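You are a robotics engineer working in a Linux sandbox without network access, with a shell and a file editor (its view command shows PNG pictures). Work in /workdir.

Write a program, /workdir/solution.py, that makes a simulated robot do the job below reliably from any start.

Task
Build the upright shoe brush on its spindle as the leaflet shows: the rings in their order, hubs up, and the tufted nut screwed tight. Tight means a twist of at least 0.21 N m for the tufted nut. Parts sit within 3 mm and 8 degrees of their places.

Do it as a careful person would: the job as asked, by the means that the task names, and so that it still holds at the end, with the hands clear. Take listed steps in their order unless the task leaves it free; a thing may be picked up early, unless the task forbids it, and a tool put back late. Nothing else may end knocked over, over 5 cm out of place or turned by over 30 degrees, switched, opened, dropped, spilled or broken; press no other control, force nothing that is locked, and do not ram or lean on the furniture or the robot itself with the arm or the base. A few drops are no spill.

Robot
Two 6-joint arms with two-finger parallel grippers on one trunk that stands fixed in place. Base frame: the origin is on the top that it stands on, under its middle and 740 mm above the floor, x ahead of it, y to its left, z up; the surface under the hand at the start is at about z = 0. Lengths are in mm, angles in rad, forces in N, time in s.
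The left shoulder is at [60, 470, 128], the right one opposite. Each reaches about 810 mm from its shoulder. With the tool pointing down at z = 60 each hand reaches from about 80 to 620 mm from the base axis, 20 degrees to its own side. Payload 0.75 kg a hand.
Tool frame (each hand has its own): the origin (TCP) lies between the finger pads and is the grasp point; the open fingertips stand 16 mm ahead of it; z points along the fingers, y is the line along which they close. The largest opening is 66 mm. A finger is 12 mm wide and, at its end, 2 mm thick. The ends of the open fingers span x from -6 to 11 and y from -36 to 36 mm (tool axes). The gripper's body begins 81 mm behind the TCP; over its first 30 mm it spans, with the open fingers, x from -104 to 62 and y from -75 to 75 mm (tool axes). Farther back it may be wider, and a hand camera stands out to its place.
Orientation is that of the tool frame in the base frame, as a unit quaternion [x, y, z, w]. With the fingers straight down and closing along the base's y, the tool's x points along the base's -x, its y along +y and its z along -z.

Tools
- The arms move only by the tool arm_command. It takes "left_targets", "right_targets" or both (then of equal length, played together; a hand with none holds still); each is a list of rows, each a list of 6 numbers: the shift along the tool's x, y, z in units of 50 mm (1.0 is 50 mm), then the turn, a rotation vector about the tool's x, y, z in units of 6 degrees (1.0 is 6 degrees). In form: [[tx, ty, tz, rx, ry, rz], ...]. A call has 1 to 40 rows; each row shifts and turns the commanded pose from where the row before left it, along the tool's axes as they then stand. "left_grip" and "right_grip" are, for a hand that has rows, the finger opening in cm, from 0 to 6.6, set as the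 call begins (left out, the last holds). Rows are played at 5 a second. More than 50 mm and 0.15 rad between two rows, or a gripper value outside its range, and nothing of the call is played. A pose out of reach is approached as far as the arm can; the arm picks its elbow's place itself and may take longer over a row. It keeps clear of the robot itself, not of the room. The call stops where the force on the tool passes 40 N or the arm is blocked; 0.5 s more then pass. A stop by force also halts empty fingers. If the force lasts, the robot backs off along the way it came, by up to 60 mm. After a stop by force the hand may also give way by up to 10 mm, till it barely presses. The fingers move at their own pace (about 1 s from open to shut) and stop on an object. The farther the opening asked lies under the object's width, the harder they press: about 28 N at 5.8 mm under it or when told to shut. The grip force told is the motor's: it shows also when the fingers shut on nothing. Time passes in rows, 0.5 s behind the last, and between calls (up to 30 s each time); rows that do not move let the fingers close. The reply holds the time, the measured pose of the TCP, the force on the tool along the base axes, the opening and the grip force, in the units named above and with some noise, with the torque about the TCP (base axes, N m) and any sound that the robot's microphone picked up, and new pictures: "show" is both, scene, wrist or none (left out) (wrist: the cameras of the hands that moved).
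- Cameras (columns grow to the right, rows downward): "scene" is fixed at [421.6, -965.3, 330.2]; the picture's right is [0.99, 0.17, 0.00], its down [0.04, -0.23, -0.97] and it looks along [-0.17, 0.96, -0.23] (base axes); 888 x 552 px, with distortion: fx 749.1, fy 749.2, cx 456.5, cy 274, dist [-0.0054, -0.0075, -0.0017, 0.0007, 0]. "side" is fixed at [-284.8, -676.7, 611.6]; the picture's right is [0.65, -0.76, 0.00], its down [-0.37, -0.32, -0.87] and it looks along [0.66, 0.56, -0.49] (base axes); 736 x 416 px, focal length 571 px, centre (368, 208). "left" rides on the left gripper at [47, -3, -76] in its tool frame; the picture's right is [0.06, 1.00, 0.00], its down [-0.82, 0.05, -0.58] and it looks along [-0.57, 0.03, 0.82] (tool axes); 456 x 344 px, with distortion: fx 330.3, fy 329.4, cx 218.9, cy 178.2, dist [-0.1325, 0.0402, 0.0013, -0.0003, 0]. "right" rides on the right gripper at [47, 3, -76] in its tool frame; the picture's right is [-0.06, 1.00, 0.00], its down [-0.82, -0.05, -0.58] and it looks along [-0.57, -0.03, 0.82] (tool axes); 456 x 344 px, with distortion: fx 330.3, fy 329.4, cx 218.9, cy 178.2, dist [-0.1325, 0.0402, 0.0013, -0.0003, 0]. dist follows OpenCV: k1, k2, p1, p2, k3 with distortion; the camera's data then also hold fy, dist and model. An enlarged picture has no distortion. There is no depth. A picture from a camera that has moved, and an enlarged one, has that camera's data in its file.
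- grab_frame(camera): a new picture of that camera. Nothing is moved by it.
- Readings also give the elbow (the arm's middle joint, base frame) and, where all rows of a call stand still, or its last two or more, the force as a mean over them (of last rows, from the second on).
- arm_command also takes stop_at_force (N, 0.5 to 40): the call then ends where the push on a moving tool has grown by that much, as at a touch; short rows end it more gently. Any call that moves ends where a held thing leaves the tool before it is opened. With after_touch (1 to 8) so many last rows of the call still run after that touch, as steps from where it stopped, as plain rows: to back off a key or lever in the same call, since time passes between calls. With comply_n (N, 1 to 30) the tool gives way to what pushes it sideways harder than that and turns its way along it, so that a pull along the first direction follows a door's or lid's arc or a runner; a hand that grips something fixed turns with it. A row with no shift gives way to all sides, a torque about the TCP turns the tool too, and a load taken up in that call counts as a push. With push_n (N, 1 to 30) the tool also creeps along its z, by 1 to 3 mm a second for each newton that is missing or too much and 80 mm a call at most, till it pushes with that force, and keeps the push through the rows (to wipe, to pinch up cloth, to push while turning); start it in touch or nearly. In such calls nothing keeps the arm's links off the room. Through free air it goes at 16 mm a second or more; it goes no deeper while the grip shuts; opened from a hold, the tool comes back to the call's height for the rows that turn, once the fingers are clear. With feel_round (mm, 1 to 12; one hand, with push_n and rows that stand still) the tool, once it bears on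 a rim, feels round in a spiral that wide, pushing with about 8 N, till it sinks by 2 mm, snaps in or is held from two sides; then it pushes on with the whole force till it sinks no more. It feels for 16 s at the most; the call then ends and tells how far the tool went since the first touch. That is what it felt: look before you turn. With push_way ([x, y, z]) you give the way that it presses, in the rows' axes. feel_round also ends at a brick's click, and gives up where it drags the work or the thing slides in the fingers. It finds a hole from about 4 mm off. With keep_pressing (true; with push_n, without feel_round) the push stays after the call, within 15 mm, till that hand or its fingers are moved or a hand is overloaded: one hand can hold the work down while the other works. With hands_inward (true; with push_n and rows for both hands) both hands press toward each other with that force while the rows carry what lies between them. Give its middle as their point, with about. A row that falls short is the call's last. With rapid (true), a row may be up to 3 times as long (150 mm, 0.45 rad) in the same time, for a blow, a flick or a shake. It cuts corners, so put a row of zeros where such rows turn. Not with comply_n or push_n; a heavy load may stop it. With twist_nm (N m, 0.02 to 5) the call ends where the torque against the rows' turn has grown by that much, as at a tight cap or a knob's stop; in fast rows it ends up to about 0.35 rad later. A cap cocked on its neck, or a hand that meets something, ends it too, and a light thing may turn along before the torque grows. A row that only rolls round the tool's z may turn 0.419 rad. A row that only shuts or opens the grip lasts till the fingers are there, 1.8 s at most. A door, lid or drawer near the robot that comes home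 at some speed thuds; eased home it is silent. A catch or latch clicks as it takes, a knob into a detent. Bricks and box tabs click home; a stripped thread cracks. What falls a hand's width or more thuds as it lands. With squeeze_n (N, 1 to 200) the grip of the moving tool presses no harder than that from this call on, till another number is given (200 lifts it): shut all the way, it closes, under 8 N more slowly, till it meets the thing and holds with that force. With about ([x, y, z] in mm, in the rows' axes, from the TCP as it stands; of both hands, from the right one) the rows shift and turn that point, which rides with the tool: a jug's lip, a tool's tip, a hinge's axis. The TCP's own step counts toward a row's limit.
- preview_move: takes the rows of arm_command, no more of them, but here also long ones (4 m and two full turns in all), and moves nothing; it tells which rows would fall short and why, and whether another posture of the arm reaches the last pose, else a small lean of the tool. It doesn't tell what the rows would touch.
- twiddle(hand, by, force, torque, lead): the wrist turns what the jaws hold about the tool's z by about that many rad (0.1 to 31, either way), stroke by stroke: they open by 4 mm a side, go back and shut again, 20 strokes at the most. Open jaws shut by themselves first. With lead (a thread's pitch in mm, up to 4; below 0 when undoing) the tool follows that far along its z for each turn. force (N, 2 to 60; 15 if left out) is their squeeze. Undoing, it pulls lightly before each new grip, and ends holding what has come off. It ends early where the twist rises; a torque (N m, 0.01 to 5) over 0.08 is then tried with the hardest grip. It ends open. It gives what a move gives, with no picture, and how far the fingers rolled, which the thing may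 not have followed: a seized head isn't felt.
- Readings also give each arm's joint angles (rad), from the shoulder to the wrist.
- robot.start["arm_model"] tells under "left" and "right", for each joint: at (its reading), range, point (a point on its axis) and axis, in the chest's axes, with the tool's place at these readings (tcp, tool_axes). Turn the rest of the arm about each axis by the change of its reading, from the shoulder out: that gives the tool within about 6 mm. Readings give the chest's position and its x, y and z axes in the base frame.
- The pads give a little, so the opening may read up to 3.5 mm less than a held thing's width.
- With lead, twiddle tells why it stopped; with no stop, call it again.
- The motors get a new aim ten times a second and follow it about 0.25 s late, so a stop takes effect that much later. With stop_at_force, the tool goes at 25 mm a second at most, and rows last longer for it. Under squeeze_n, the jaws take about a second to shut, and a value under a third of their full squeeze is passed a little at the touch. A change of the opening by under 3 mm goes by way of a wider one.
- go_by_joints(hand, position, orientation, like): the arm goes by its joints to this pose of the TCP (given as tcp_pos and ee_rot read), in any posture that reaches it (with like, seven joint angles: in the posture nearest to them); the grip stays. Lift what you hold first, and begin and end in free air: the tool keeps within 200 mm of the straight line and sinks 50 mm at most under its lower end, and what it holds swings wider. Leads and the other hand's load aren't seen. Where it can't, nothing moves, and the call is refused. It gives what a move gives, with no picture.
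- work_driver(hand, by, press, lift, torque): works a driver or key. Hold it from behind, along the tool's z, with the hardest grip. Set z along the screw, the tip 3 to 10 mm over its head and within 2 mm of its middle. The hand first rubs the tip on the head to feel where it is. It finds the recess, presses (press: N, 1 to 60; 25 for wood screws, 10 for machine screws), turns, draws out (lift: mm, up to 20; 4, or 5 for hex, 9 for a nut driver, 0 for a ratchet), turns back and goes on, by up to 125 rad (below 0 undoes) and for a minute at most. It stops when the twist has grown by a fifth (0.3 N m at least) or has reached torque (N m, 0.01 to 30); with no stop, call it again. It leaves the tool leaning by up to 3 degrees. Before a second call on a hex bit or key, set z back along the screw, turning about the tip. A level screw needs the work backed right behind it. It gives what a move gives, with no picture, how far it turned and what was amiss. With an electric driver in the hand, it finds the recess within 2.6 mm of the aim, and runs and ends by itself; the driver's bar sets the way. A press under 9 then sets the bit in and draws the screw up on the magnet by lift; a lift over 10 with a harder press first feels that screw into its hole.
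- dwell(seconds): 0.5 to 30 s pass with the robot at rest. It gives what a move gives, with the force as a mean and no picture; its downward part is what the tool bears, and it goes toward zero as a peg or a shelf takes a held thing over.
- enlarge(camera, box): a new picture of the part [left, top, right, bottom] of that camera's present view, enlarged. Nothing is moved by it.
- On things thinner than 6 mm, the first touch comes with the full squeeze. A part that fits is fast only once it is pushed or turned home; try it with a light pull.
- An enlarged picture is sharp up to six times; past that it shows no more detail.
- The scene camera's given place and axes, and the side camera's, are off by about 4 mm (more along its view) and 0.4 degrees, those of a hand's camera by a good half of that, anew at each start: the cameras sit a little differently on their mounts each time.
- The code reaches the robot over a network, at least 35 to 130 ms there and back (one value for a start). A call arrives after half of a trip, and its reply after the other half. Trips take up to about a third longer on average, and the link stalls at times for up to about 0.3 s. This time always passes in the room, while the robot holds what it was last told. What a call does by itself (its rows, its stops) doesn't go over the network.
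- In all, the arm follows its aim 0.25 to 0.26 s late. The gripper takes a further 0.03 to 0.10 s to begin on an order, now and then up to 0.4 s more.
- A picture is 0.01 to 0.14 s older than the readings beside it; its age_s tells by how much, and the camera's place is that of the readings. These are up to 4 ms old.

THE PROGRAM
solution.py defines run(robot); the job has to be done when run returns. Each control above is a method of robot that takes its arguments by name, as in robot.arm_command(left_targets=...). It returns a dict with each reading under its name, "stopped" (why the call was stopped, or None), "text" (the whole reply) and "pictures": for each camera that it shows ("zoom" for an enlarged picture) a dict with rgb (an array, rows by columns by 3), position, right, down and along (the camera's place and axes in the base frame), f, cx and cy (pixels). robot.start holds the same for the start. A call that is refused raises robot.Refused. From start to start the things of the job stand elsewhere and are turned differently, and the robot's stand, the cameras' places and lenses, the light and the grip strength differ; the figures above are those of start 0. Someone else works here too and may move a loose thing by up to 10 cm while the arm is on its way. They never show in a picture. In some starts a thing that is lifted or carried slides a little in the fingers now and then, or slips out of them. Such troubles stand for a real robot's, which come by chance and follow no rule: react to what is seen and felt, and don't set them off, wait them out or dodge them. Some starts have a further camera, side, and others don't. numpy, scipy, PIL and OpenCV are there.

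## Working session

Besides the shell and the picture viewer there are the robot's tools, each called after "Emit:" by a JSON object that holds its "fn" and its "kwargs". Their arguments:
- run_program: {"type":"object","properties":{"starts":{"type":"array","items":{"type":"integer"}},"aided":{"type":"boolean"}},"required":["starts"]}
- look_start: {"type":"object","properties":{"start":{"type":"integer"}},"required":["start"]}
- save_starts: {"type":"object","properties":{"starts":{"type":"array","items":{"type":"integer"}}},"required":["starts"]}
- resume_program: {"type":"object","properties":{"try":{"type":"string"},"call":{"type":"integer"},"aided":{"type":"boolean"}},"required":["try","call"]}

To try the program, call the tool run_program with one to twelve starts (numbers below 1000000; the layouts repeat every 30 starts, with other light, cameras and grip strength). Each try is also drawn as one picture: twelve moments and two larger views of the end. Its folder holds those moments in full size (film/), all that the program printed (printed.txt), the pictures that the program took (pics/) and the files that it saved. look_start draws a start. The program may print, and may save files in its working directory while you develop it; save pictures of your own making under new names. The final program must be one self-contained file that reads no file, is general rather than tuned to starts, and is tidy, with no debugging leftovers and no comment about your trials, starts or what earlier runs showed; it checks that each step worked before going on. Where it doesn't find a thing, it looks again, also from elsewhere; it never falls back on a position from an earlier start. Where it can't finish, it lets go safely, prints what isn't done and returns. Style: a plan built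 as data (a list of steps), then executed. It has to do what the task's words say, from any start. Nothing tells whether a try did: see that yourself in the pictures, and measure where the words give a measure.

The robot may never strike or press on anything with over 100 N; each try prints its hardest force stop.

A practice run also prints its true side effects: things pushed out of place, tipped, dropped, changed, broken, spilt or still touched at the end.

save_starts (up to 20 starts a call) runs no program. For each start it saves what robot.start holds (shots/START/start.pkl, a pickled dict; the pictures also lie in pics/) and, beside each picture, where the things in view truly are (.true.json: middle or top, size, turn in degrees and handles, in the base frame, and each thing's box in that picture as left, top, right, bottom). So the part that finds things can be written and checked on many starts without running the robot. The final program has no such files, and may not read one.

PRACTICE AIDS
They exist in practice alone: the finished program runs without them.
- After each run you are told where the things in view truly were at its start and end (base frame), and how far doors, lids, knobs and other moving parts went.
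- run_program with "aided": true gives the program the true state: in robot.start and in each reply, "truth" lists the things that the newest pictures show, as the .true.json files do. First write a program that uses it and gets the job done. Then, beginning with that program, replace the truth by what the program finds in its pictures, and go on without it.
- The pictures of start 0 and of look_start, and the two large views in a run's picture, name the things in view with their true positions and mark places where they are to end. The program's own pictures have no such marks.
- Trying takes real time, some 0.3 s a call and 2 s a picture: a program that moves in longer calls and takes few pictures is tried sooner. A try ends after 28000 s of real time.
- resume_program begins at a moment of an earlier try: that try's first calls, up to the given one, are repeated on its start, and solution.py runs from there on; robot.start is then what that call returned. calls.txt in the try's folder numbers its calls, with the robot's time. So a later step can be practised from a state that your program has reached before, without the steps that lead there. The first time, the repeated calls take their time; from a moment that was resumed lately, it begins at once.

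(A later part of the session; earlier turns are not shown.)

Emit:
{"fn": "run_program", "kwargs": {"starts": [2,4,11,13,27], "aided": true}}

```text
start 2: the program ran to its end; ended at 280 s after 232 calls; force stops 0; side effects: none; picture: runs/025_start2/film.png
truly, at the start (base frame, mm): brush spindle middle [241.0, -3.0, 100.0], turned -144.0 degrees; drive collar middle [217.0, -337.0, 7.0], turned -12.0 degrees; stiff brush ring middle [6.0, -128.0, 12.0], turned 34.0 degrees; fibre brush ring middle [403.0, 68.0, 12.0], turned -119.0 degrees; stiff brush ring middle [251.0, 174.0, 12.0], turned 101.0 degrees; soft brush ring middle [108.0, -112.0, 12.0], turned 14.0 degrees; fibre brush ring middle [296.0, -214.0, 12.0], turned -157.0 degrees; soft brush ring middle [150.0, 328.0, 12.0], turned -144.0 degrees; clamp washer middle [332.0, 248.0, 6.0], turned -155.0 degrees; tufted nut middle [413.0, 209.0, 16.0], turned -101.0 degrees; leaflet middle [492.0, -249.0, 133.0], turned -101.0 degrees
truly, at the end (base frame, mm): brush spindle middle [241.0, -13.0, 100.0], turned -160.0 degrees; drive collar middle [217.0, -337.0, 7.0], turned -12.0 degrees; stiff brush ring middle [6.0, -128.0, 12.0], turned 34.0 degrees; fibre brush ring middle [403.0, 68.0, 12.0], turned -119.0 degrees; stiff brush ring middle [251.0, 174.0, 12.0], turned 101.0 degrees; soft brush ring middle [108.0, -112.0, 12.0], turned 14.0 degrees; fibre brush ring middle [296.0, -214.0, 12.0], turned -157.0 degrees; soft brush ring middle [150.0, 328.0, 12.0], turned -144.0 degrees; clamp washer middle [332.0, 248.0, 6.0], turned -155.0 degrees; tufted nut middle [241.0, -13.0, 204.0], turned -5.0 degrees; leaflet middle [492.0, -249.0, 133.0], turned -101.0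 degrees
start the tufted nut: the tufted nut is not turned as it was seen
the tufted nut took a twist of 0.39 N m

start 4: the program ran to its end; ended at 293 s after 239 calls; force stops 0; side effects: none; picture: runs/025_start4/film.png
truly, at the start (base frame, mm): brush spindle middle [310.0, 53.0, 100.0], turned -84.0 degrees; drive collar middle [217.0, -266.0, 7.0], turned -95.0 degrees; stiff brush ring middle [280.0, -76.0, 12.0], turned -112.0 degrees; fibre brush ring middle [276.0, 259.0, 12.0], turned 2.0 degrees; stiff brush ring middle [151.0, 296.0, 12.0], turned -175.0 degrees; soft brush ring middle [143.0, 41.0, 12.0], turned 30.0 degrees; fibre brush ring middle [307.0, -236.0, 12.0], turned 178.0 degrees; soft brush ring middle [448.0, 316.0, 12.0], turned -42.0 degrees; clamp washer middle [346.0, 220.0, 6.0], turned -58.0 degrees; tufted nut middle [416.0, 79.0, 16.0], turned -108.0 degrees; leaflet middle [539.0, -209.0, 133.0], turned -99.0 degrees
truly, at the end (base frame, mm): brush spindle middle [281.0, 54.0, 100.0], turned -116.0 degrees; drive collar middle [217.0, -266.0, 7.0], turned -95.0 degrees; stiff brush ring middle [280.0, -76.0, 12.0], turned -112.0 degrees; fibre brush ring middle [276.0, 259.0, 12.0], turned 2.0 degrees; stiff brush ring middle [151.0, 296.0, 12.0], turned -175.0 degrees; soft brush ring middle [143.0, 41.0, 12.0], turned 30.0 degrees; fibre brush ring middle [307.0, -236.0, 12.0], turned 178.0 degrees; soft brush ring middle [448.0, 316.0, 12.0], turned -42.0 degrees; clamp washer middle [346.0, 220.0, 6.0], turned -58.0 degrees; tufted nut middle [281.0, 54.0, 204.0], turned -30.0 degrees; leaflet middle [539.0, -209.0, 133.0], turned -99.0 degrees
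start the tufted nut: the spindle's tip does not show under the tufted nut
start the tufted nut: the tufted nut is not where it was seen
the tufted nut took a twist of 0.28 N m

start 11: the program ran to its end; ended at 267 s after 216 calls; force stops 0; side effects: none; picture: runs/025_start11/film.png
truly, at the start (base frame, mm): brush spindle middle [368.0, 65.0, 100.0], turned -90.0 degrees; drive collar middle [222.0, 147.0, 7.0], turned -147.0 degrees; stiff brush ring middle [411.0, -220.0, 12.0], turned -126.0 degrees; fibre brush ring middle [343.0, 257.0, 12.0], turned 15.0 degrees; stiff brush ring middle [462.0, 422.0, 12.0], turned -62.0 degrees; soft brush ring middle [307.0, -255.0, 12.0], turned 135.0 degrees; fibre brush ring middle [247.0, -90.0, 12.0], turned 73.0 degrees; soft brush ring middle [427.0, 284.0, 12.0], turned -99.0 degrees; clamp washer middle [398.0, -87.0, 6.0], turned 96.0 degrees; tufted nut middle [233.0, 10.0, 16.0], turned -149.0 degrees; leaflet middle [598.0, -198.0, 133.0], turned -100.0 degrees
truly, at the end (base frame, mm): brush spindle middle [336.0, 69.0, 100.0], turned -137.0 degrees; drive collar middle [222.0, 147.0, 7.0], turned -147.0 degrees; stiff brush ring middle [411.0, -220.0, 12.0], turned -126.0 degrees; fibre brush ring middle [343.0, 257.0, 12.0], turned 15.0 degrees; stiff brush ring middle [462.0, 422.0, 12.0], turned -62.0 degrees; soft brush ring middle [307.0, -255.0, 12.0], turned 135.0 degrees; fibre brush ring middle [247.0, -90.0, 12.0], turned 73.0 degrees; soft brush ring middle [427.0, 284.0, 12.0], turned -99.0 degrees; clamp washer middle [398.0, -87.0, 6.0], turned 96.0 degrees; tufted nut middle [336.0, 69.0, 204.0], turned 142.0 degrees; leaflet middle [598.0, -198.0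, 133.0], turned -100.0 degrees
the tufted nut took a twist of 0.36 N m

start 13: the program ran to its end; ended at 229 s after 185 calls; force stops 0; side effects: none; picture: runs/025_start13/film.png
truly, at the start (base frame, mm): brush spindle middle [272.0, 55.0, 100.0], turned -97.0 degrees; drive collar middle [350.0, 194.0, 7.0], turned -169.0 degrees; stiff brush ring middle [169.0, -116.0, 12.0], turned -155.0 degrees; fibre brush ring middle [435.0, 112.0, 12.0], turned 142.0 degrees; stiff brush ring middle [453.0, 317.0, 12.0], turned 112.0 degrees; soft brush ring middle [252.0, -70.0, 12.0], turned -80.0 degrees; fibre brush ring middle [62.0, -137.0, 12.0], turned -136.0 degrees; soft brush ring middle [153.0, 90.0, 12.0], turned 99.0 degrees; clamp washer middle [136.0, 280.0, 6.0], turned -107.0 degrees; tufted nut middle [236.0, 170.0, 16.0], turned -54.0 degrees; leaflet middle [482.0, -188.0, 133.0], turned -99.0 degrees
truly, at the end (base frame, mm): brush spindle middle [256.0, 58.0, 100.0], turned -115.0 degrees; drive collar middle [350.0, 194.0, 7.0], turned -169.0 degrees; stiff brush ring middle [169.0, -116.0, 12.0], turned -155.0 degrees; fibre brush ring middle [435.0, 112.0, 12.0], turned 142.0 degrees; stiff brush ring middle [453.0, 317.0, 12.0], turned 112.0 degrees; soft brush ring middle [252.0, -70.0, 12.0], turned -80.0 degrees; fibre brush ring middle [62.0, -137.0, 12.0], turned -136.0 degrees; soft brush ring middle [153.0, 90.0, 12.0], turned 99.0 degrees; clamp washer middle [136.0, 280.0, 6.0], turned -107.0 degrees; tufted nut middle [256.0, 58.0, 204.0], turned -148.0 degrees; leaflet middle [482.0, -188.0, 133.0], turned -99.0 degrees
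the tufted nut took a twist of 0.36 N m

start 27: the program ran to its end; ended at 239 s after 196 calls; force stops 0; side effects: none; picture: runs/025_start27/film.png
truly, at the start (base frame, mm): brush spindle middle [87.0, -157.0, 100.0], turned -17.0 degrees; drive collar middle [280.0, 18.0, 7.0], turned -75.0 degrees; stiff brush ring middle [335.0, -218.0, 12.0], turned -178.0 degrees; fibre brush ring middle [331.0, 232.0, 12.0], turned 74.0 degrees; stiff brush ring middle [443.0, 181.0, 12.0], turned -49.0 degrees; soft brush ring middle [235.0, 98.0, 12.0], turned 4.0 degrees; fibre brush ring middle [245.0, -119.0, 12.0], turned -1.0 degrees; soft brush ring middle [151.0, 162.0, 12.0], turned 36.0 degrees; clamp washer middle [566.0, 154.0, 6.0], turned 106.0 degrees; tufted nut middle [338.0, 309.0, 16.0], turned -159.0 degrees; leaflet middle [521.0, -172.0, 133.0], turned -97.0 degrees
truly, at the end (base frame, mm): brush spindle middle [88.0, -158.0, 100.0], turned -19.0 degrees; drive collar middle [280.0, 18.0, 7.0], turned -75.0 degrees; stiff brush ring middle [335.0, -218.0, 12.0], turned -178.0 degrees; fibre brush ring middle [331.0, 232.0, 12.0], turned 74.0 degrees; stiff brush ring middle [443.0, 181.0, 12.0], turned -49.0 degrees; soft brush ring middle [235.0, 98.0, 12.0], turned 4.0 degrees; fibre brush ring middle [245.0, -119.0, 12.0], turned -1.0 degrees; soft brush ring middle [151.0, 162.0, 12.0], turned 36.0 degrees; clamp washer middle [566.0, 154.0, 6.0], turned 106.0 degrees; tufted nut middle [88.0, -158.0, 204.0], turned 112.0 degrees; leaflet middle [521.0, -172.0, 133.0], turned -97.0 degrees
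the tufted nut took a twist of 0.39 N m
```

```bash
cd /workdir && ls src dev && wc -l src/*.py && ls runs | tail -30
```

```text
dev:
_all.py
base.py
build.sh
ed.py
fit1.py
fit2.py
lint.py
mont.py
off.py
plan_survey.py
spots.npy
t_cal.py
t_cal2.py
t_geo.py
t_geo2.py
t_log.py
t_mos.py
t_nut.py
t_plan.py
t_spot.py
trace.py
x_close.py
x_noise.py
x_nut.py
x_survey.py

src:
00_head.py
10_core.py
20_room.py
30_see.py
40_calib.py
50_stock.py
60_handle.py
70_spindle.py
80_nut.py
90_plan.py
    9 src/00_head.py
  357 src/10_core.py
  149 src/20_room.py
  216 src/30_see.py
   58 src/40_calib.py
  104 src/50_stock.py
  162 src/60_handle.py
  199 src/70_spindle.py
  107 src/80_nut.py
   56 src/90_plan.py
 1417 total
019_start7
019_start8
020_start10
020_start12
020_start19
020_start2
020_start27
020_start3
020_start6
020_start7
021_start7
022_start3
022_start7
023_start13
023_start2
023_start4
023_start6
024_start0
024_start1
024_start12
024_start27
024_start3
024_start5
024_start7
024_start8
025_start11
025_start13
025_start2
025_start27
025_start4
```

```bash
cd /workdir && cat src/00_head.py src/10_core.py src/20_room.py
```

```text
"""Builds the upright shoe brush on its spindle."""
from collections import namedtuple
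from functools import partial
from itertools import islice, product

import cv2
import numpy as np
from numpy.linalg import norm
from scipy.spatial.transform import Rotation


class Setback(Exception):
    """A step did not work out; the message says what was seen or felt."""


# ---------------------------------------------------------------- geometry

UP = np.array([0.0, 0.0, 1.0])


def turn_z(angle):
    c, s, m = np.cos(angle), np.sin(angle), np.zeros(np.shape(angle) + (3, 3))
    m[..., 0, 0], m[..., 0, 1], m[..., 1, 0], m[..., 1, 1], m[..., 2, 2] = c, -s, s, c, 1
    return m


def turn_y(angle):
    c, s, m = np.cos(angle), np.sin(angle), np.zeros(np.shape(angle) + (3, 3))
    m[..., 0, 0], m[..., 0, 2], m[..., 2, 0], m[..., 2, 2], m[..., 1, 1] = c, s, -s, c, 1
    return m


def turn(vector):
    return Rotation.from_rotvec(vector).as_matrix()


def turn_vector(matrix):
    return Rotation.from_matrix(matrix).as_rotvec()


def unit(vector):
    return vector / norm(vector, axis=-1, keepdims=True)


def wrap(angle, period=360.0):
    return (angle + period / 2) % period - period / 2


def heading(vector):
    return np.degrees(np.arctan2(vector[1], vector[0]))


def toward(degrees):
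    return turn_z(np.radians(degrees))[..., 0]


def at_height(point, z):
    return np.array([point[0], point[1], z], float)


def tool_axes(yaw, lean):
    """Fingers down with the camera toward yaw, then leaned so that the camera comes over them."""
    return turn_z(np.radians(yaw + 180)) @ turn_y(np.radians(180 + lean))


def circle(radius, z, count, start=0.0):
    return toward(start + np.arange(count) * 360 / count) * radius + UP * z


def gap_to_rod(points, a, b, radius):
    a, b = np.asarray(a, float), np.asarray(b, float)
    t = np.clip((points - a) @ (b - a) / ((b - a) @ (b - a)), 0, 1)
    return norm(points - a - t[..., None] * (b - a), axis=-1) - radius


def gap_to_post(points, place, radius, top):
    side, over = norm(points[..., :2] - place[:2], axis=-1) - radius, points[..., 2] - top
    return np.hypot(np.maximum(side, 0), np.maximum(over, 0)) + np.minimum(np.maximum(side, over), 0)


# -------------------------------------------------------------------- arms

UPPER_ARM, FOREARM, HAND, KINK = np.hypot(300, 60), 300.0, 199.7, np.arctan2(60, 300)
LONGEST_REACH, OPEN = 600.0, 66.0
SAG = np.array([0, 2.9, 2.9, 22, 21, 0]) * 1e-3        # rad for each N m of weight
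STICTION = np.array([5, 11, 8, 3, 3, 6]) * 1e-3        # rad that a moving joint trails
PINCH = np.array([3.5, 0.0, 13.0])                     # middle of the pads' ends, tool frame
BODY_BALLS = np.array([[0, y, -93, 24] for y in (-56, -28, 0, 28, 56)]
                      + [[47, 0, -80, 17], [-12, 0, -130, 38], [0, 0, -168, 36],
                         [-52, 0, -135, 22], [-84, 0, -123, 33]], float)
FINGER_BALLS = np.array([[2, 0, 7, 7], [1, 2, -8, 11], [0, 6, -30, 18], [0, 9, -55, 26]], float)


def pinch_pose(point, yaw, lean):
    axes = tool_axes(yaw, lean)
    return point - axes @ PINCH, axes


def gaze_pose(target, distance, yaw, lean):
    """A pose in which the camera sees a target between the fingertips, so far beyond them."""
    slant = np.radians(lean - 26)
    return pinch_pose(target + distance * (UP * np.cos(slant) - toward(yaw) * np.sin(slant)), yaw, lean)


def raised(pose, height):
    return pose[0] + UP * height, pose[1]


class Arm:
    """One arm. 'Read' joints are the motors'; poses are true ones, through the calibration."""

    def __init__(self, robot, side):
        self.robot, self.side, self.sign = robot, side, 1 if side == "right" else -1
        model = robot.start["arm_model"][side]
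        self.shoulder = np.array(model["point"][1]) + np.round(robot.start["chest position"])
        self.limits = np.delete(np.array(model["range"]), 2, axis=0)
        self.errors = np.zeros(15)        # joint offsets, base shift, camera shift, camera turn
        self.way = np.zeros(6)            # for each joint, to which side it last moved
        self.bias = np.zeros(3)           # what the hand has been found to fall short by, here
        self.load = None
        self.note(robot.start)
        self.forget_aim()
        picture = robot.start["pictures"][side]
        position, axes = self.read_pose
        self.mount = axes.T @ (picture["position"] - position), axes.T @ camera_axes(picture)
        self.eye = self.mount[0]

    def chain(self, q):
        """Pivots and axes of the six joints, and the tool's pose."""
        waist = turn_z(self.sign * q[..., 0])
        fore = waist @ turn_y(q[..., 1] + q[..., 2])
        rolled = fore @ turn_z(self.sign * q[..., 3])
        tool = rolled @ turn_y(q[..., 4]) @ turn_z(self.sign * q[..., 5])
        elbow = self.shoulder + (waist @ turn_y(q[..., 1] + KINK))[..., 2] * UPPER_ARM
        wrist = elbow + fore[..., 2] * FOREARM
        pivots = [self.shoulder, self.shoulder, elbow, wrist, wrist, wrist]
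        axes = [self.sign * waist[..., 2], waist[..., 1], waist[..., 1],
                self.sign * fore[..., 2], rolled[..., 1], self.sign * tool[..., 2]]
        return pivots, axes, wrist + tool[..., 2] * HAND, tool

    def solve(self, position, axes):
        """Ideal joints for a pose, with the elbow up."""
        w = position - axes[:, 2] * HAND - self.shoulder
        span = min(norm(w), UPPER_ARM + FOREARM - 0.01)
        waist = np.arctan2(w[1], w[0])
        shoulder = (np.arctan2(np.hypot(w[0], w[1]), w[2]) - KINK
                    - np.arccos((UPPER_ARM ** 2 + span ** 2 - FOREARM ** 2) / (2 * UPPER_ARM * span)))
        elbow = np.arccos((span ** 2 - UPPER_ARM ** 2 - FOREARM ** 2) / (2 * UPPER_ARM * FOREARM)) + KINK
        m = (turn_z(waist) @ turn_y(shoulder + elbow)).T @ axes
        return np.array([self.sign * waist, shoulder, elbow, self.sign * np.arctan2(m[1, 2], m[0, 2]),
                         np.arccos(np.clip(m[2, 2], -1, 1)), self.sign * np.arctan2(m[2, 1], -m[2, 0])])

    def joints_for(self, position, axes, reach=LONGEST_REACH):
        """Read joints at which the tool truly has this pose; None if there are none."""
        position = position - self.errors[6:9]
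        if not 110 < norm(position - axes[:, 2] * HAND - self.shoulder) < reach:
            return None
        q = self.solve(position, axes) - self.errors[:6]
        inside = np.all(q > self.limits[:, 0] + 0.04) and np.all(q < self.limits[:, 1] - 0.04)
        return q if inside and q[4] > 0.15 and abs(q[3]) < 2.2 else None

    def pose(self, q=None):
        position, axes = self.chain((self.q if q is None else q) + self.errors[:6])[2:]
        return position + self.errors[6:9], axes

    def point(self, in_tool):
        position, axes = self.pose()
        return position + axes @ in_tool

    def camera_in_tool(self):
        return self.eye + self.errors[9:12], turn(self.errors[12:15]) @ self.mount[1]

    def sag(self, q):
        pivots, axes, _, tool = self.chain(q)
        shoulder, elbow, wrist = pivots[1:4]
        masses = [(1, 0.79, shoulder + (elbow - shoulder) * 0.68), (2, 0.73, elbow + (wrist - elbow) * 0.62),
                  (4, 0.12, wrist + tool[:, 2] * 47), (5, 0.6, wrist + tool @ [-24, 0, 108])]
        moments = [sum(kg * (c - pivots[j]) for link, kg, c in masses if link >= j) for j in range(6)]
        return SAG * np.sum(np.cross(moments, -UP * 9.81e-3) * axes, axis=1)

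    def balls(self, q, opening):
        """Centres and radii of balls that cover fingers (the first eight), hand, load and arm."""
        pivots, _, position, axes = self.chain(np.atleast_2d(q) + self.errors[:6])
        finger = FINGER_BALLS + [0, opening / 2, 0, 0]
        hand = [finger, finger * [1, -1, 1, 1], BODY_BALLS] + ([self.load.balls()] if self.load else [])
        hand = np.vstack(hand)
        elbow, wrist = pivots[2][:, None], pivots[3][:, None]
        centres = [position[:, None] + hand[:, :3] @ axes.transpose(0, 2, 1),
                   wrist + (elbow - wrist) * np.linspace(0, 1, 7)[:, None],
                   elbow + (self.shoulder - elbow) * np.linspace(0.2, 1, 5)[:, None]]
        return np.concatenate(centres, axis=1) + self.errors[6:9], np.r_[hand[:, 3], [42.0] * 12]

    def note(self, reply):
        side = self.side
        self.read_pose = (np.array(reply[side + "_tcp_pos"]),
                          Rotation.from_quat(reply[side + "_ee_rot"]).as_matrix())
        self.q = self.solve(*self.read_pose)
        self.opening = reply[side + "_grip_width"]
        self.twist = -np.dot(reply[side + "_ft_torque"], self.read_pose[1][:, 2])
        self.stopped = reply["stopped"]
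        if self.stopped or "out of reach" in reply["text"]:
            self.forget_aim()

    def forget_aim(self):
        """Rows count from the commanded pose, which is now known only roughly."""
        self.aim, self.goal, self.aim_known = self.read_pose, self.q, False

    def command(self, q):
        """The joints to ask for so that the arm, sagging and sticking, comes to rest at q."""
        self.way, self.goal = np.clip(self.way + (q - self.goal) / 0.003, -1, 1), q
        return q - self.sag(q) + STICTION * self.way

    def swing(self, q):
        """A short move by the joints, which land more exactly than rows do."""
        command = self.command(q)
        position, axes = self.chain(command)[2:]
        try:
            reply = self.robot.go_by_joints(hand=self.side, position=position.tolist(),
                                            orientation=Rotation.from_matrix(axes).as_quat().tolist(),
                                            like=np.insert(q, 2, 0).tolist())
            self.aim, self.aim_known = (position, axes), True
            self.note(reply)
        except self.robot.Refused:
            self.play([command])

    def play(self, commands, grip=None, **options):
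        """Send joint commands as rows, split where a row would be too long."""
        position, axes = self.aim
        rows = []
        for q in commands:
            target, target_axes = self.chain(q)[2:]
            shift, spin = target - position, turn_vector(axes.T @ target_axes)
            count = int(max(norm(shift) / 48, norm(spin) / 0.145)) + 1
            for _ in range(count):
                rows.append(np.r_[axes.T @ shift / count / 50, np.degrees(spin) / count / 6].tolist())
                axes = axes @ turn(spin / count)
            position, axes = target, target_axes
        self.aim = position, axes
        self.send(rows, grip, **options)

    def send(self, rows, grip=None, **options):
        if grip is not None:
            options[self.side + "_grip"] = float(grip) / 10
        for first in range(0, len(rows), 40):
            self.note(self.robot.arm_command(**{self.side + "_targets": rows[first:first + 40]}, **options))
            if self.stopped:
                break

    def grip(self, opening, **options):
        self.send([[0.0] * 6], opening, **options)

    def roll(self, degrees, per_row=23.0, **options):
        count = int(abs(degrees) / per_row) + 1
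        self.aim = self.aim[0], self.aim[1] @ turn_z(np.radians(degrees))
        self.command(self.goal + np.eye(6)[5] * self.sign * np.radians(degrees))
        self.send([[0, 0, 0, 0, 0, float(degrees) / count / 6]] * count, **options)

    def need(self, position, axes):
        q = self.joints_for(position, axes, LONGEST_REACH + 4)
        if q is None:
            raise Setback("the %s hand cannot reach %s" % (self.side, np.round(position)))
        return q

    def miss(self, position, axes):
        return self.point(PINCH) - position - axes @ PINCH

    def step(self, position, axes):
        """One short, exact move. Tells by how much the fingers miss the pose."""
        self.swing(self.need(position + self.bias, axes))
        return self.miss(position, axes)

    def settle(self, position, axes, within=0.6, tries=4):
        """Come to rest on a pose, each joint against its friction, ready to go down."""
        way = np.where(self.solve(position - UP * 5, axes) - self.solve(position, axes) < -1e-5, -1, 1)
        for attempt in range(tries):
            self.swing(self.need(position + self.bias, axes) - way * 0.008)
            miss = self.step(position, axes)
            if norm(miss[:2]) < within and abs(miss[2]) < 2 * within:
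                break
            self.bias = self.bias - np.clip(miss, -6, 6) * (0.6 if attempt else 0.9)

    def glide(self, position, axes, pace=10.0, **options):
        """Go straight to a pose, so many mm a row. Tells by how much the fingers miss it."""
        start, start_axes = self.pose(self.goal)
        shift, spin = position + self.bias - start, turn_vector(axes @ start_axes.T)
        shares = np.linspace(0, 1, int(max(norm(shift), norm(spin) * 100) / pace) + 2)[1:]
        joints = [self.need(start + shift * share, turn(spin * share) @ start_axes) for share in shares]
        self.play([self.command(q) for q in joints], **options)
        return self.miss(position, axes)


# ---------------------------------------------------------------- pictures

def camera_axes(picture):
    axes = np.column_stack([picture["right"], picture["down"], picture["along"]])
    return Rotation.from_matrix(axes).as_matrix()


class View:
    """A hand camera's picture without distortion, with the joints at which it was taken."""

    def __init__(self, arm, picture):
        self.arm, self.f, self.centre = arm, picture["f"], np.array([picture["cx"], picture["cy"]])
        self.rgb = np.ascontiguousarray(picture["rgb"])
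        if "dist" in picture:
            lens = np.array([[self.f, 0, picture["cx"]], [0, picture["fy"], picture["cy"]], [0, 0, 1]])
            ideal = lens.copy()
            ideal[1, 1] = self.f
            self.rgb = cv2.undistort(self.rgb, lens, np.array(picture["dist"], float), None, ideal)
        axes = camera_axes(picture) @ arm.mount[1].T
        self.q = arm.solve(picture["position"] - axes @ arm.mount[0], axes)
        self.soft = cv2.GaussianBlur(np.sqrt(self.rgb.astype(np.float32) + 8), (0, 0), 0.9)
        down, right = np.gradient(self.soft, axis=(0, 1))
        xx, yy, xy = (np.sum(a * b, axis=2) for a, b in ((right, right), (down, down), (right, down)))
        self.grain = np.dstack([xx - yy, 2 * xy]) / (xx + yy + 3 * np.percentile(xx + yy, 35) + 0.008)[..., None]
        self.grain = self.grain.astype(np.float32)   # edge directions, their angles doubled
        self.update()

    def update(self):
        """Place the camera by the arm's present calibration."""
        self.tool = self.arm.pose(self.q)
        shift, axes = self.arm.camera_in_tool()
        self.position, self.axes = self.tool[0] + self.tool[1] @ shift, self.tool[1] @ axes

    def local(self, points):
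        return (points - self.position) @ self.axes

    def pixel(self, points):
        local = self.local(points)
        return self.centre + self.f * local[..., :2] / np.maximum(local[..., 2:], 1.0)

    def on_level(self, pixel, z):
        ray = self.axes @ np.r_[(np.asarray(pixel) - self.centre) / self.f, 1]
        return self.position + ray * (z - self.position[2]) / min(ray[2], -1e-3)

    def scale(self, point):
        """Pixels for each mm at a point."""
        return self.f / max(self.local(point)[2], 1.0)

    def shows(self, pixels, border=1):
        size = np.array(self.rgb.shape[1::-1])
        return np.all((pixels >= border) & (pixels <= size - 1 - border), axis=-1)

    def sample(self, pixels, image=None):
        image = self.soft if image is None else image
        flat = np.clip(pixels.reshape(-1, 2), -9, 9999).astype(np.float32)
        padded = np.resize(flat, (-(-len(flat) // 1024), 1024, 2))
        values = cv2.remap(image, padded, None, cv2.INTER_LINEAR, borderMode=cv2.BORDER_REPLICATE)
        return values.reshape(-1, *image.shape[2:])[:len(flat)].reshape(pixels.shape[:-1] + image.shape[2:])


def wide_view(arm):
    return View(arm, arm.robot.grab_frame(camera=arm.side)["pictures"][arm.side])


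def close_view(arm, point, radius):
    """An enlarged picture of what lies within a radius of a point."""
    lens = arm.robot.start["pictures"][arm.side]
    size = np.array(lens["rgb"].shape[1::-1])
    (position, axes), (shift, spin) = arm.pose(), arm.camera_in_tool()
    local = (point - position - axes @ shift) @ (axes @ spin)
    depth = max(local[2], 30.0)
    half = size * np.clip(lens["f"] * radius / depth / size[1], 1 / 12, 1 / 2)
    middle = np.clip([lens["cx"], lens["cy"]] + lens["f"] * local[:2] / depth, half, size - half)
    box = np.round(np.r_[middle - half, middle + half]).astype(int).tolist()
    return View(arm, arm.robot.enlarge(camera=arm.side, box=box)["pictures"]["zoom"])


# ---------------------------------------------------------------- the room

# A kind has its radius up to its shoulder, and a flat face on top. The rest tells how it is taken:
# the width, the height of the pads, how far they go past its axis, and the lean of the hand.
Kind = namedtuple("Kind", "name radius shoulder height face width pinch past lean")
SPINDLE = Kind("spindle", 58.0, 14.0, 199.0, 3.0, 12.0, 62.0, 5.0, 48)
COLLAR = Kind("drive collar", 20.0, 14.0, 14.0, 20.0, 36.0, 8.0, 0.0, 42)
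STIFF = Kind("stiff ring", 27.0, 13.0, 23.0, 12.0, 21.5, 19.0, 0.0, 28)
FIBRE = STIFF._replace(name="fibre ring")
SOFT = STIFF._replace(name="soft ring")
WASHER = Kind("clamp washer", 16.0, 11.0, 11.0, 16.0, 29.0, 7.0, 0.0, 28)
NUT = Kind("tufted nut", 15.0, 21.0, 29.2, 9.05, 28.3, 7.0, 3.0, 0)
SEAT = 26.0                               # top of the spindle's boss
LEAFLET_WIDTH, LEAFLET_HEIGHT, LEAFLET_LEAN = 420.0, 265.0, np.radians(33)


class Thing:
    """A part or the spindle: the middle of its foot, and the heading of its hexagon's flats."""

    def __init__(self, kind, place, yaw=None):
        self.kind, self.place, self.yaw = kind, place, yaw
        self.sightings = []
        self.hold = None                  # its foot and axes in the tool frame, while it is held

    def balls(self):
        foot, axes = self.hold
        centres = circle(self.kind.radius - 8, 8, 8) @ axes.T + foot
        return np.column_stack([centres, [8.0] * 8])

    def gap(self, points):
        kind = self.kind
        return np.minimum(gap_to_post(points, self.place, kind.radius, kind.shoulder),
                          gap_to_post(points, self.place, max(kind.face, 7), kind.height))


class Room:
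    """What stands where, and ways through it."""

    def __init__(self, robot):
        self.robot, self.arms = robot, [Arm(robot, "left"), Arm(robot, "right")]
        self.things = []                  # those that stand on the table
        self.stack = []                   # those that sit on the spindle
        self.spindle = None
        self.leaflet = None               # its front left corner, and the heading of its back
        self.walls = np.array([np.inf, np.inf])   # ahead and to the left
        self.records = []                 # groups of sightings, each of one thing at one place
        self.missed_at = np.array([480.0, 40, 0])   # where a search begins
        self.turned = 0.0                 # degrees that the nut has been screwed on
        self.unsure = False               # after a setback, until the spindle has been looked at

    def seat(self):
        return SEAT + sum(kind.height for kind in self.stack)

    def other(self, arm):
        return self.arms[arm is self.arms[0]]

    def fixtures(self, points):
        """The gaps from points to the robot's mast, the walls and the leaflet."""
        gaps = [gap_to_rod(points, [0, 0, 90], [-200, 0, 600], 22), gap_to_post(points, UP * 0, 52, 105),
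                np.min(self.walls - points[..., :2], axis=-1)]
        if self.leaflet:
            back, left, z = np.moveaxis((points - self.leaflet[0]) @ turn_z(np.radians(self.leaflet[1])), -1, 0)
            face = z * np.sin(LEAFLET_LEAN) - back * np.cos(LEAFLET_LEAN)
            gaps.append(np.max([left, -left - LEAFLET_WIDTH, face, z - LEAFLET_HEIGHT], axis=0))
        return np.min(gaps, axis=0)

    def clearance(self, arm, q, opening, ignore=(), alone=False):
        """For each row of joints, the gap of each of the arm's balls to the nearest obstacle."""
        centres, radii = arm.balls(q, opening)
        other = self.other(arm)
        gaps = [self.fixtures(centres), gap_to_post(centres, other.shoulder, 85, 170)]
        gaps += [thing.gap(centres) for thing in self.things if thing not in ignore]
        if not alone:
            theirs, their_radii = other.balls(other.q, other.opening)
            gaps.append(np.min(norm(centres[:, :, None] - theirs[0], axis=-1) - their_radii, axis=-1) - 10)
        gaps = np.min(gaps, axis=0)
        gaps[:, :-8] = np.minimum(gaps[:, :-8], gap_to_post(centres[:, :-8], arm.shoulder, 70, 170))
        return gaps - radii

    def free_way(self, arm, ends, margin):
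        """Tells whether the joint line through these postures keeps clear."""
        legs = [np.linspace(a, b, int(np.abs(b - a)[:5].max() / 0.04 + abs(b - a)[5] / 0.2) + 2)
                for a, b in zip(ends, ends[1:])]
        q = np.vstack(legs)
        centres, radii = arm.balls(q, arm.opening)
        gaps = np.minimum(self.clearance(arm, q, arm.opening), centres[..., 2] - radii)
        from_ends = [gaps[i] - 2 + 0.15 * norm(centres - centres[i], axis=-1) for i in (0, -1)]
        return np.all(gaps > np.minimum(margin, np.minimum(*from_ends)))

    def find_way(self, arm, goal):
        chance = np.random.default_rng(1)
        for margin in (40, 25, 15):
            if self.free_way(arm, [arm.q, goal], margin):
                return [goal]
            for spread in np.linspace(0.1, 1, 150):
                shares = [[0.5], [0.1, 0.9], [0.1], [0.9]][chance.integers(4)]
                detour = spread * (np.array([0, -0.7, 0.1, 0, 0.3, 0]) + chance.normal(0, 0.35, 6))
                vias = [np.clip(arm.q + (goal - arm.q) * share + detour, arm.limits[:, 0] + 0.1,
                                arm.limits[:, 1] - 0.1) for share in shares]
                if all(q[2] > 0.5 and q[4] > 0.3 for q in vias) and self.free_way(arm, [arm.q, *vias, goal], margin):
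                    return vias + [goal]
        raise Setback("the %s arm has no free way" % arm.side)

    def travel(self, arm, goal, grip=None):
        """Take an arm to a posture, round whatever is in the way."""
        if not arm.aim_known:
            arm.swing(arm.q)
        commands, last, arm.bias = [], arm.q, np.zeros(3)
        for via in self.find_way(arm, goal):
            positions, axes = arm.pose(np.linspace(last, via, 21))
            steps = norm(np.diff(positions, axis=0), axis=1) / 46
            turns = norm(turn_vector(axes[:-1].transpose(0, 2, 1) @ axes[1:]), axis=1) / 0.14
            effort = np.r_[0, np.cumsum(np.maximum(steps, turns) + 1e-6)]
            shares = np.interp(np.linspace(0, effort[-1], int(effort[-1]) + 2)[1:], effort, np.linspace(0, 1, 21))
            commands += [arm.command(last + (via - last) * share) for share in np.r_[shares, 1]]
            last = via
        arm.play(commands, grip)
        if not arm.stopped and np.abs(arm.q - goal).max() > 0.05:
            arm.swing(goal)

    def park(self, arm):
        rest = np.array([0.4, -0.35, 1.6, 0, 1.9, arm.q[5]])
        if np.abs(arm.q - rest).max() > 0.1:
            self.travel(arm, rest)

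    def go(self, arm, pose, grip=None):
        self.park(self.other(arm))
        self.travel(arm, arm.need(*pose), grip)

    def choose(self, arm, pose_for, options, rises=(0,), opening=OPEN, ignore=(), least=3.0):
        """The handiest option whose pose the arm can take, also raised by each rise; or None."""
        best, lowest = None, np.inf
        for option in options:
            pose = pose_for(option)
            joints = [arm.joints_for(*raised(pose, rise)) for rise in rises]
            if any(q is None or abs(q[5]) > 2.85 for q in joints):
                continue
            q = np.array(joints)
            gap = self.clearance(arm, q, opening, ignore, alone=True).min()
            strain = np.abs(q[:, 3]) + 2 * np.maximum(1 - q[:, 2], 0) + 2 * np.maximum(0.7 - q[:, 4], 0)
            cost = strain.max() + 0.12 * np.abs(q[0] - arm.q).max() - min(gap, least + 18) / 10
            if gap > least and cost < lowest:
                best, lowest = option, cost
        return best

    def by_nearness(self, place):
        return sorted(self.arms, key=lambda arm: norm(place - arm.shoulder))
```

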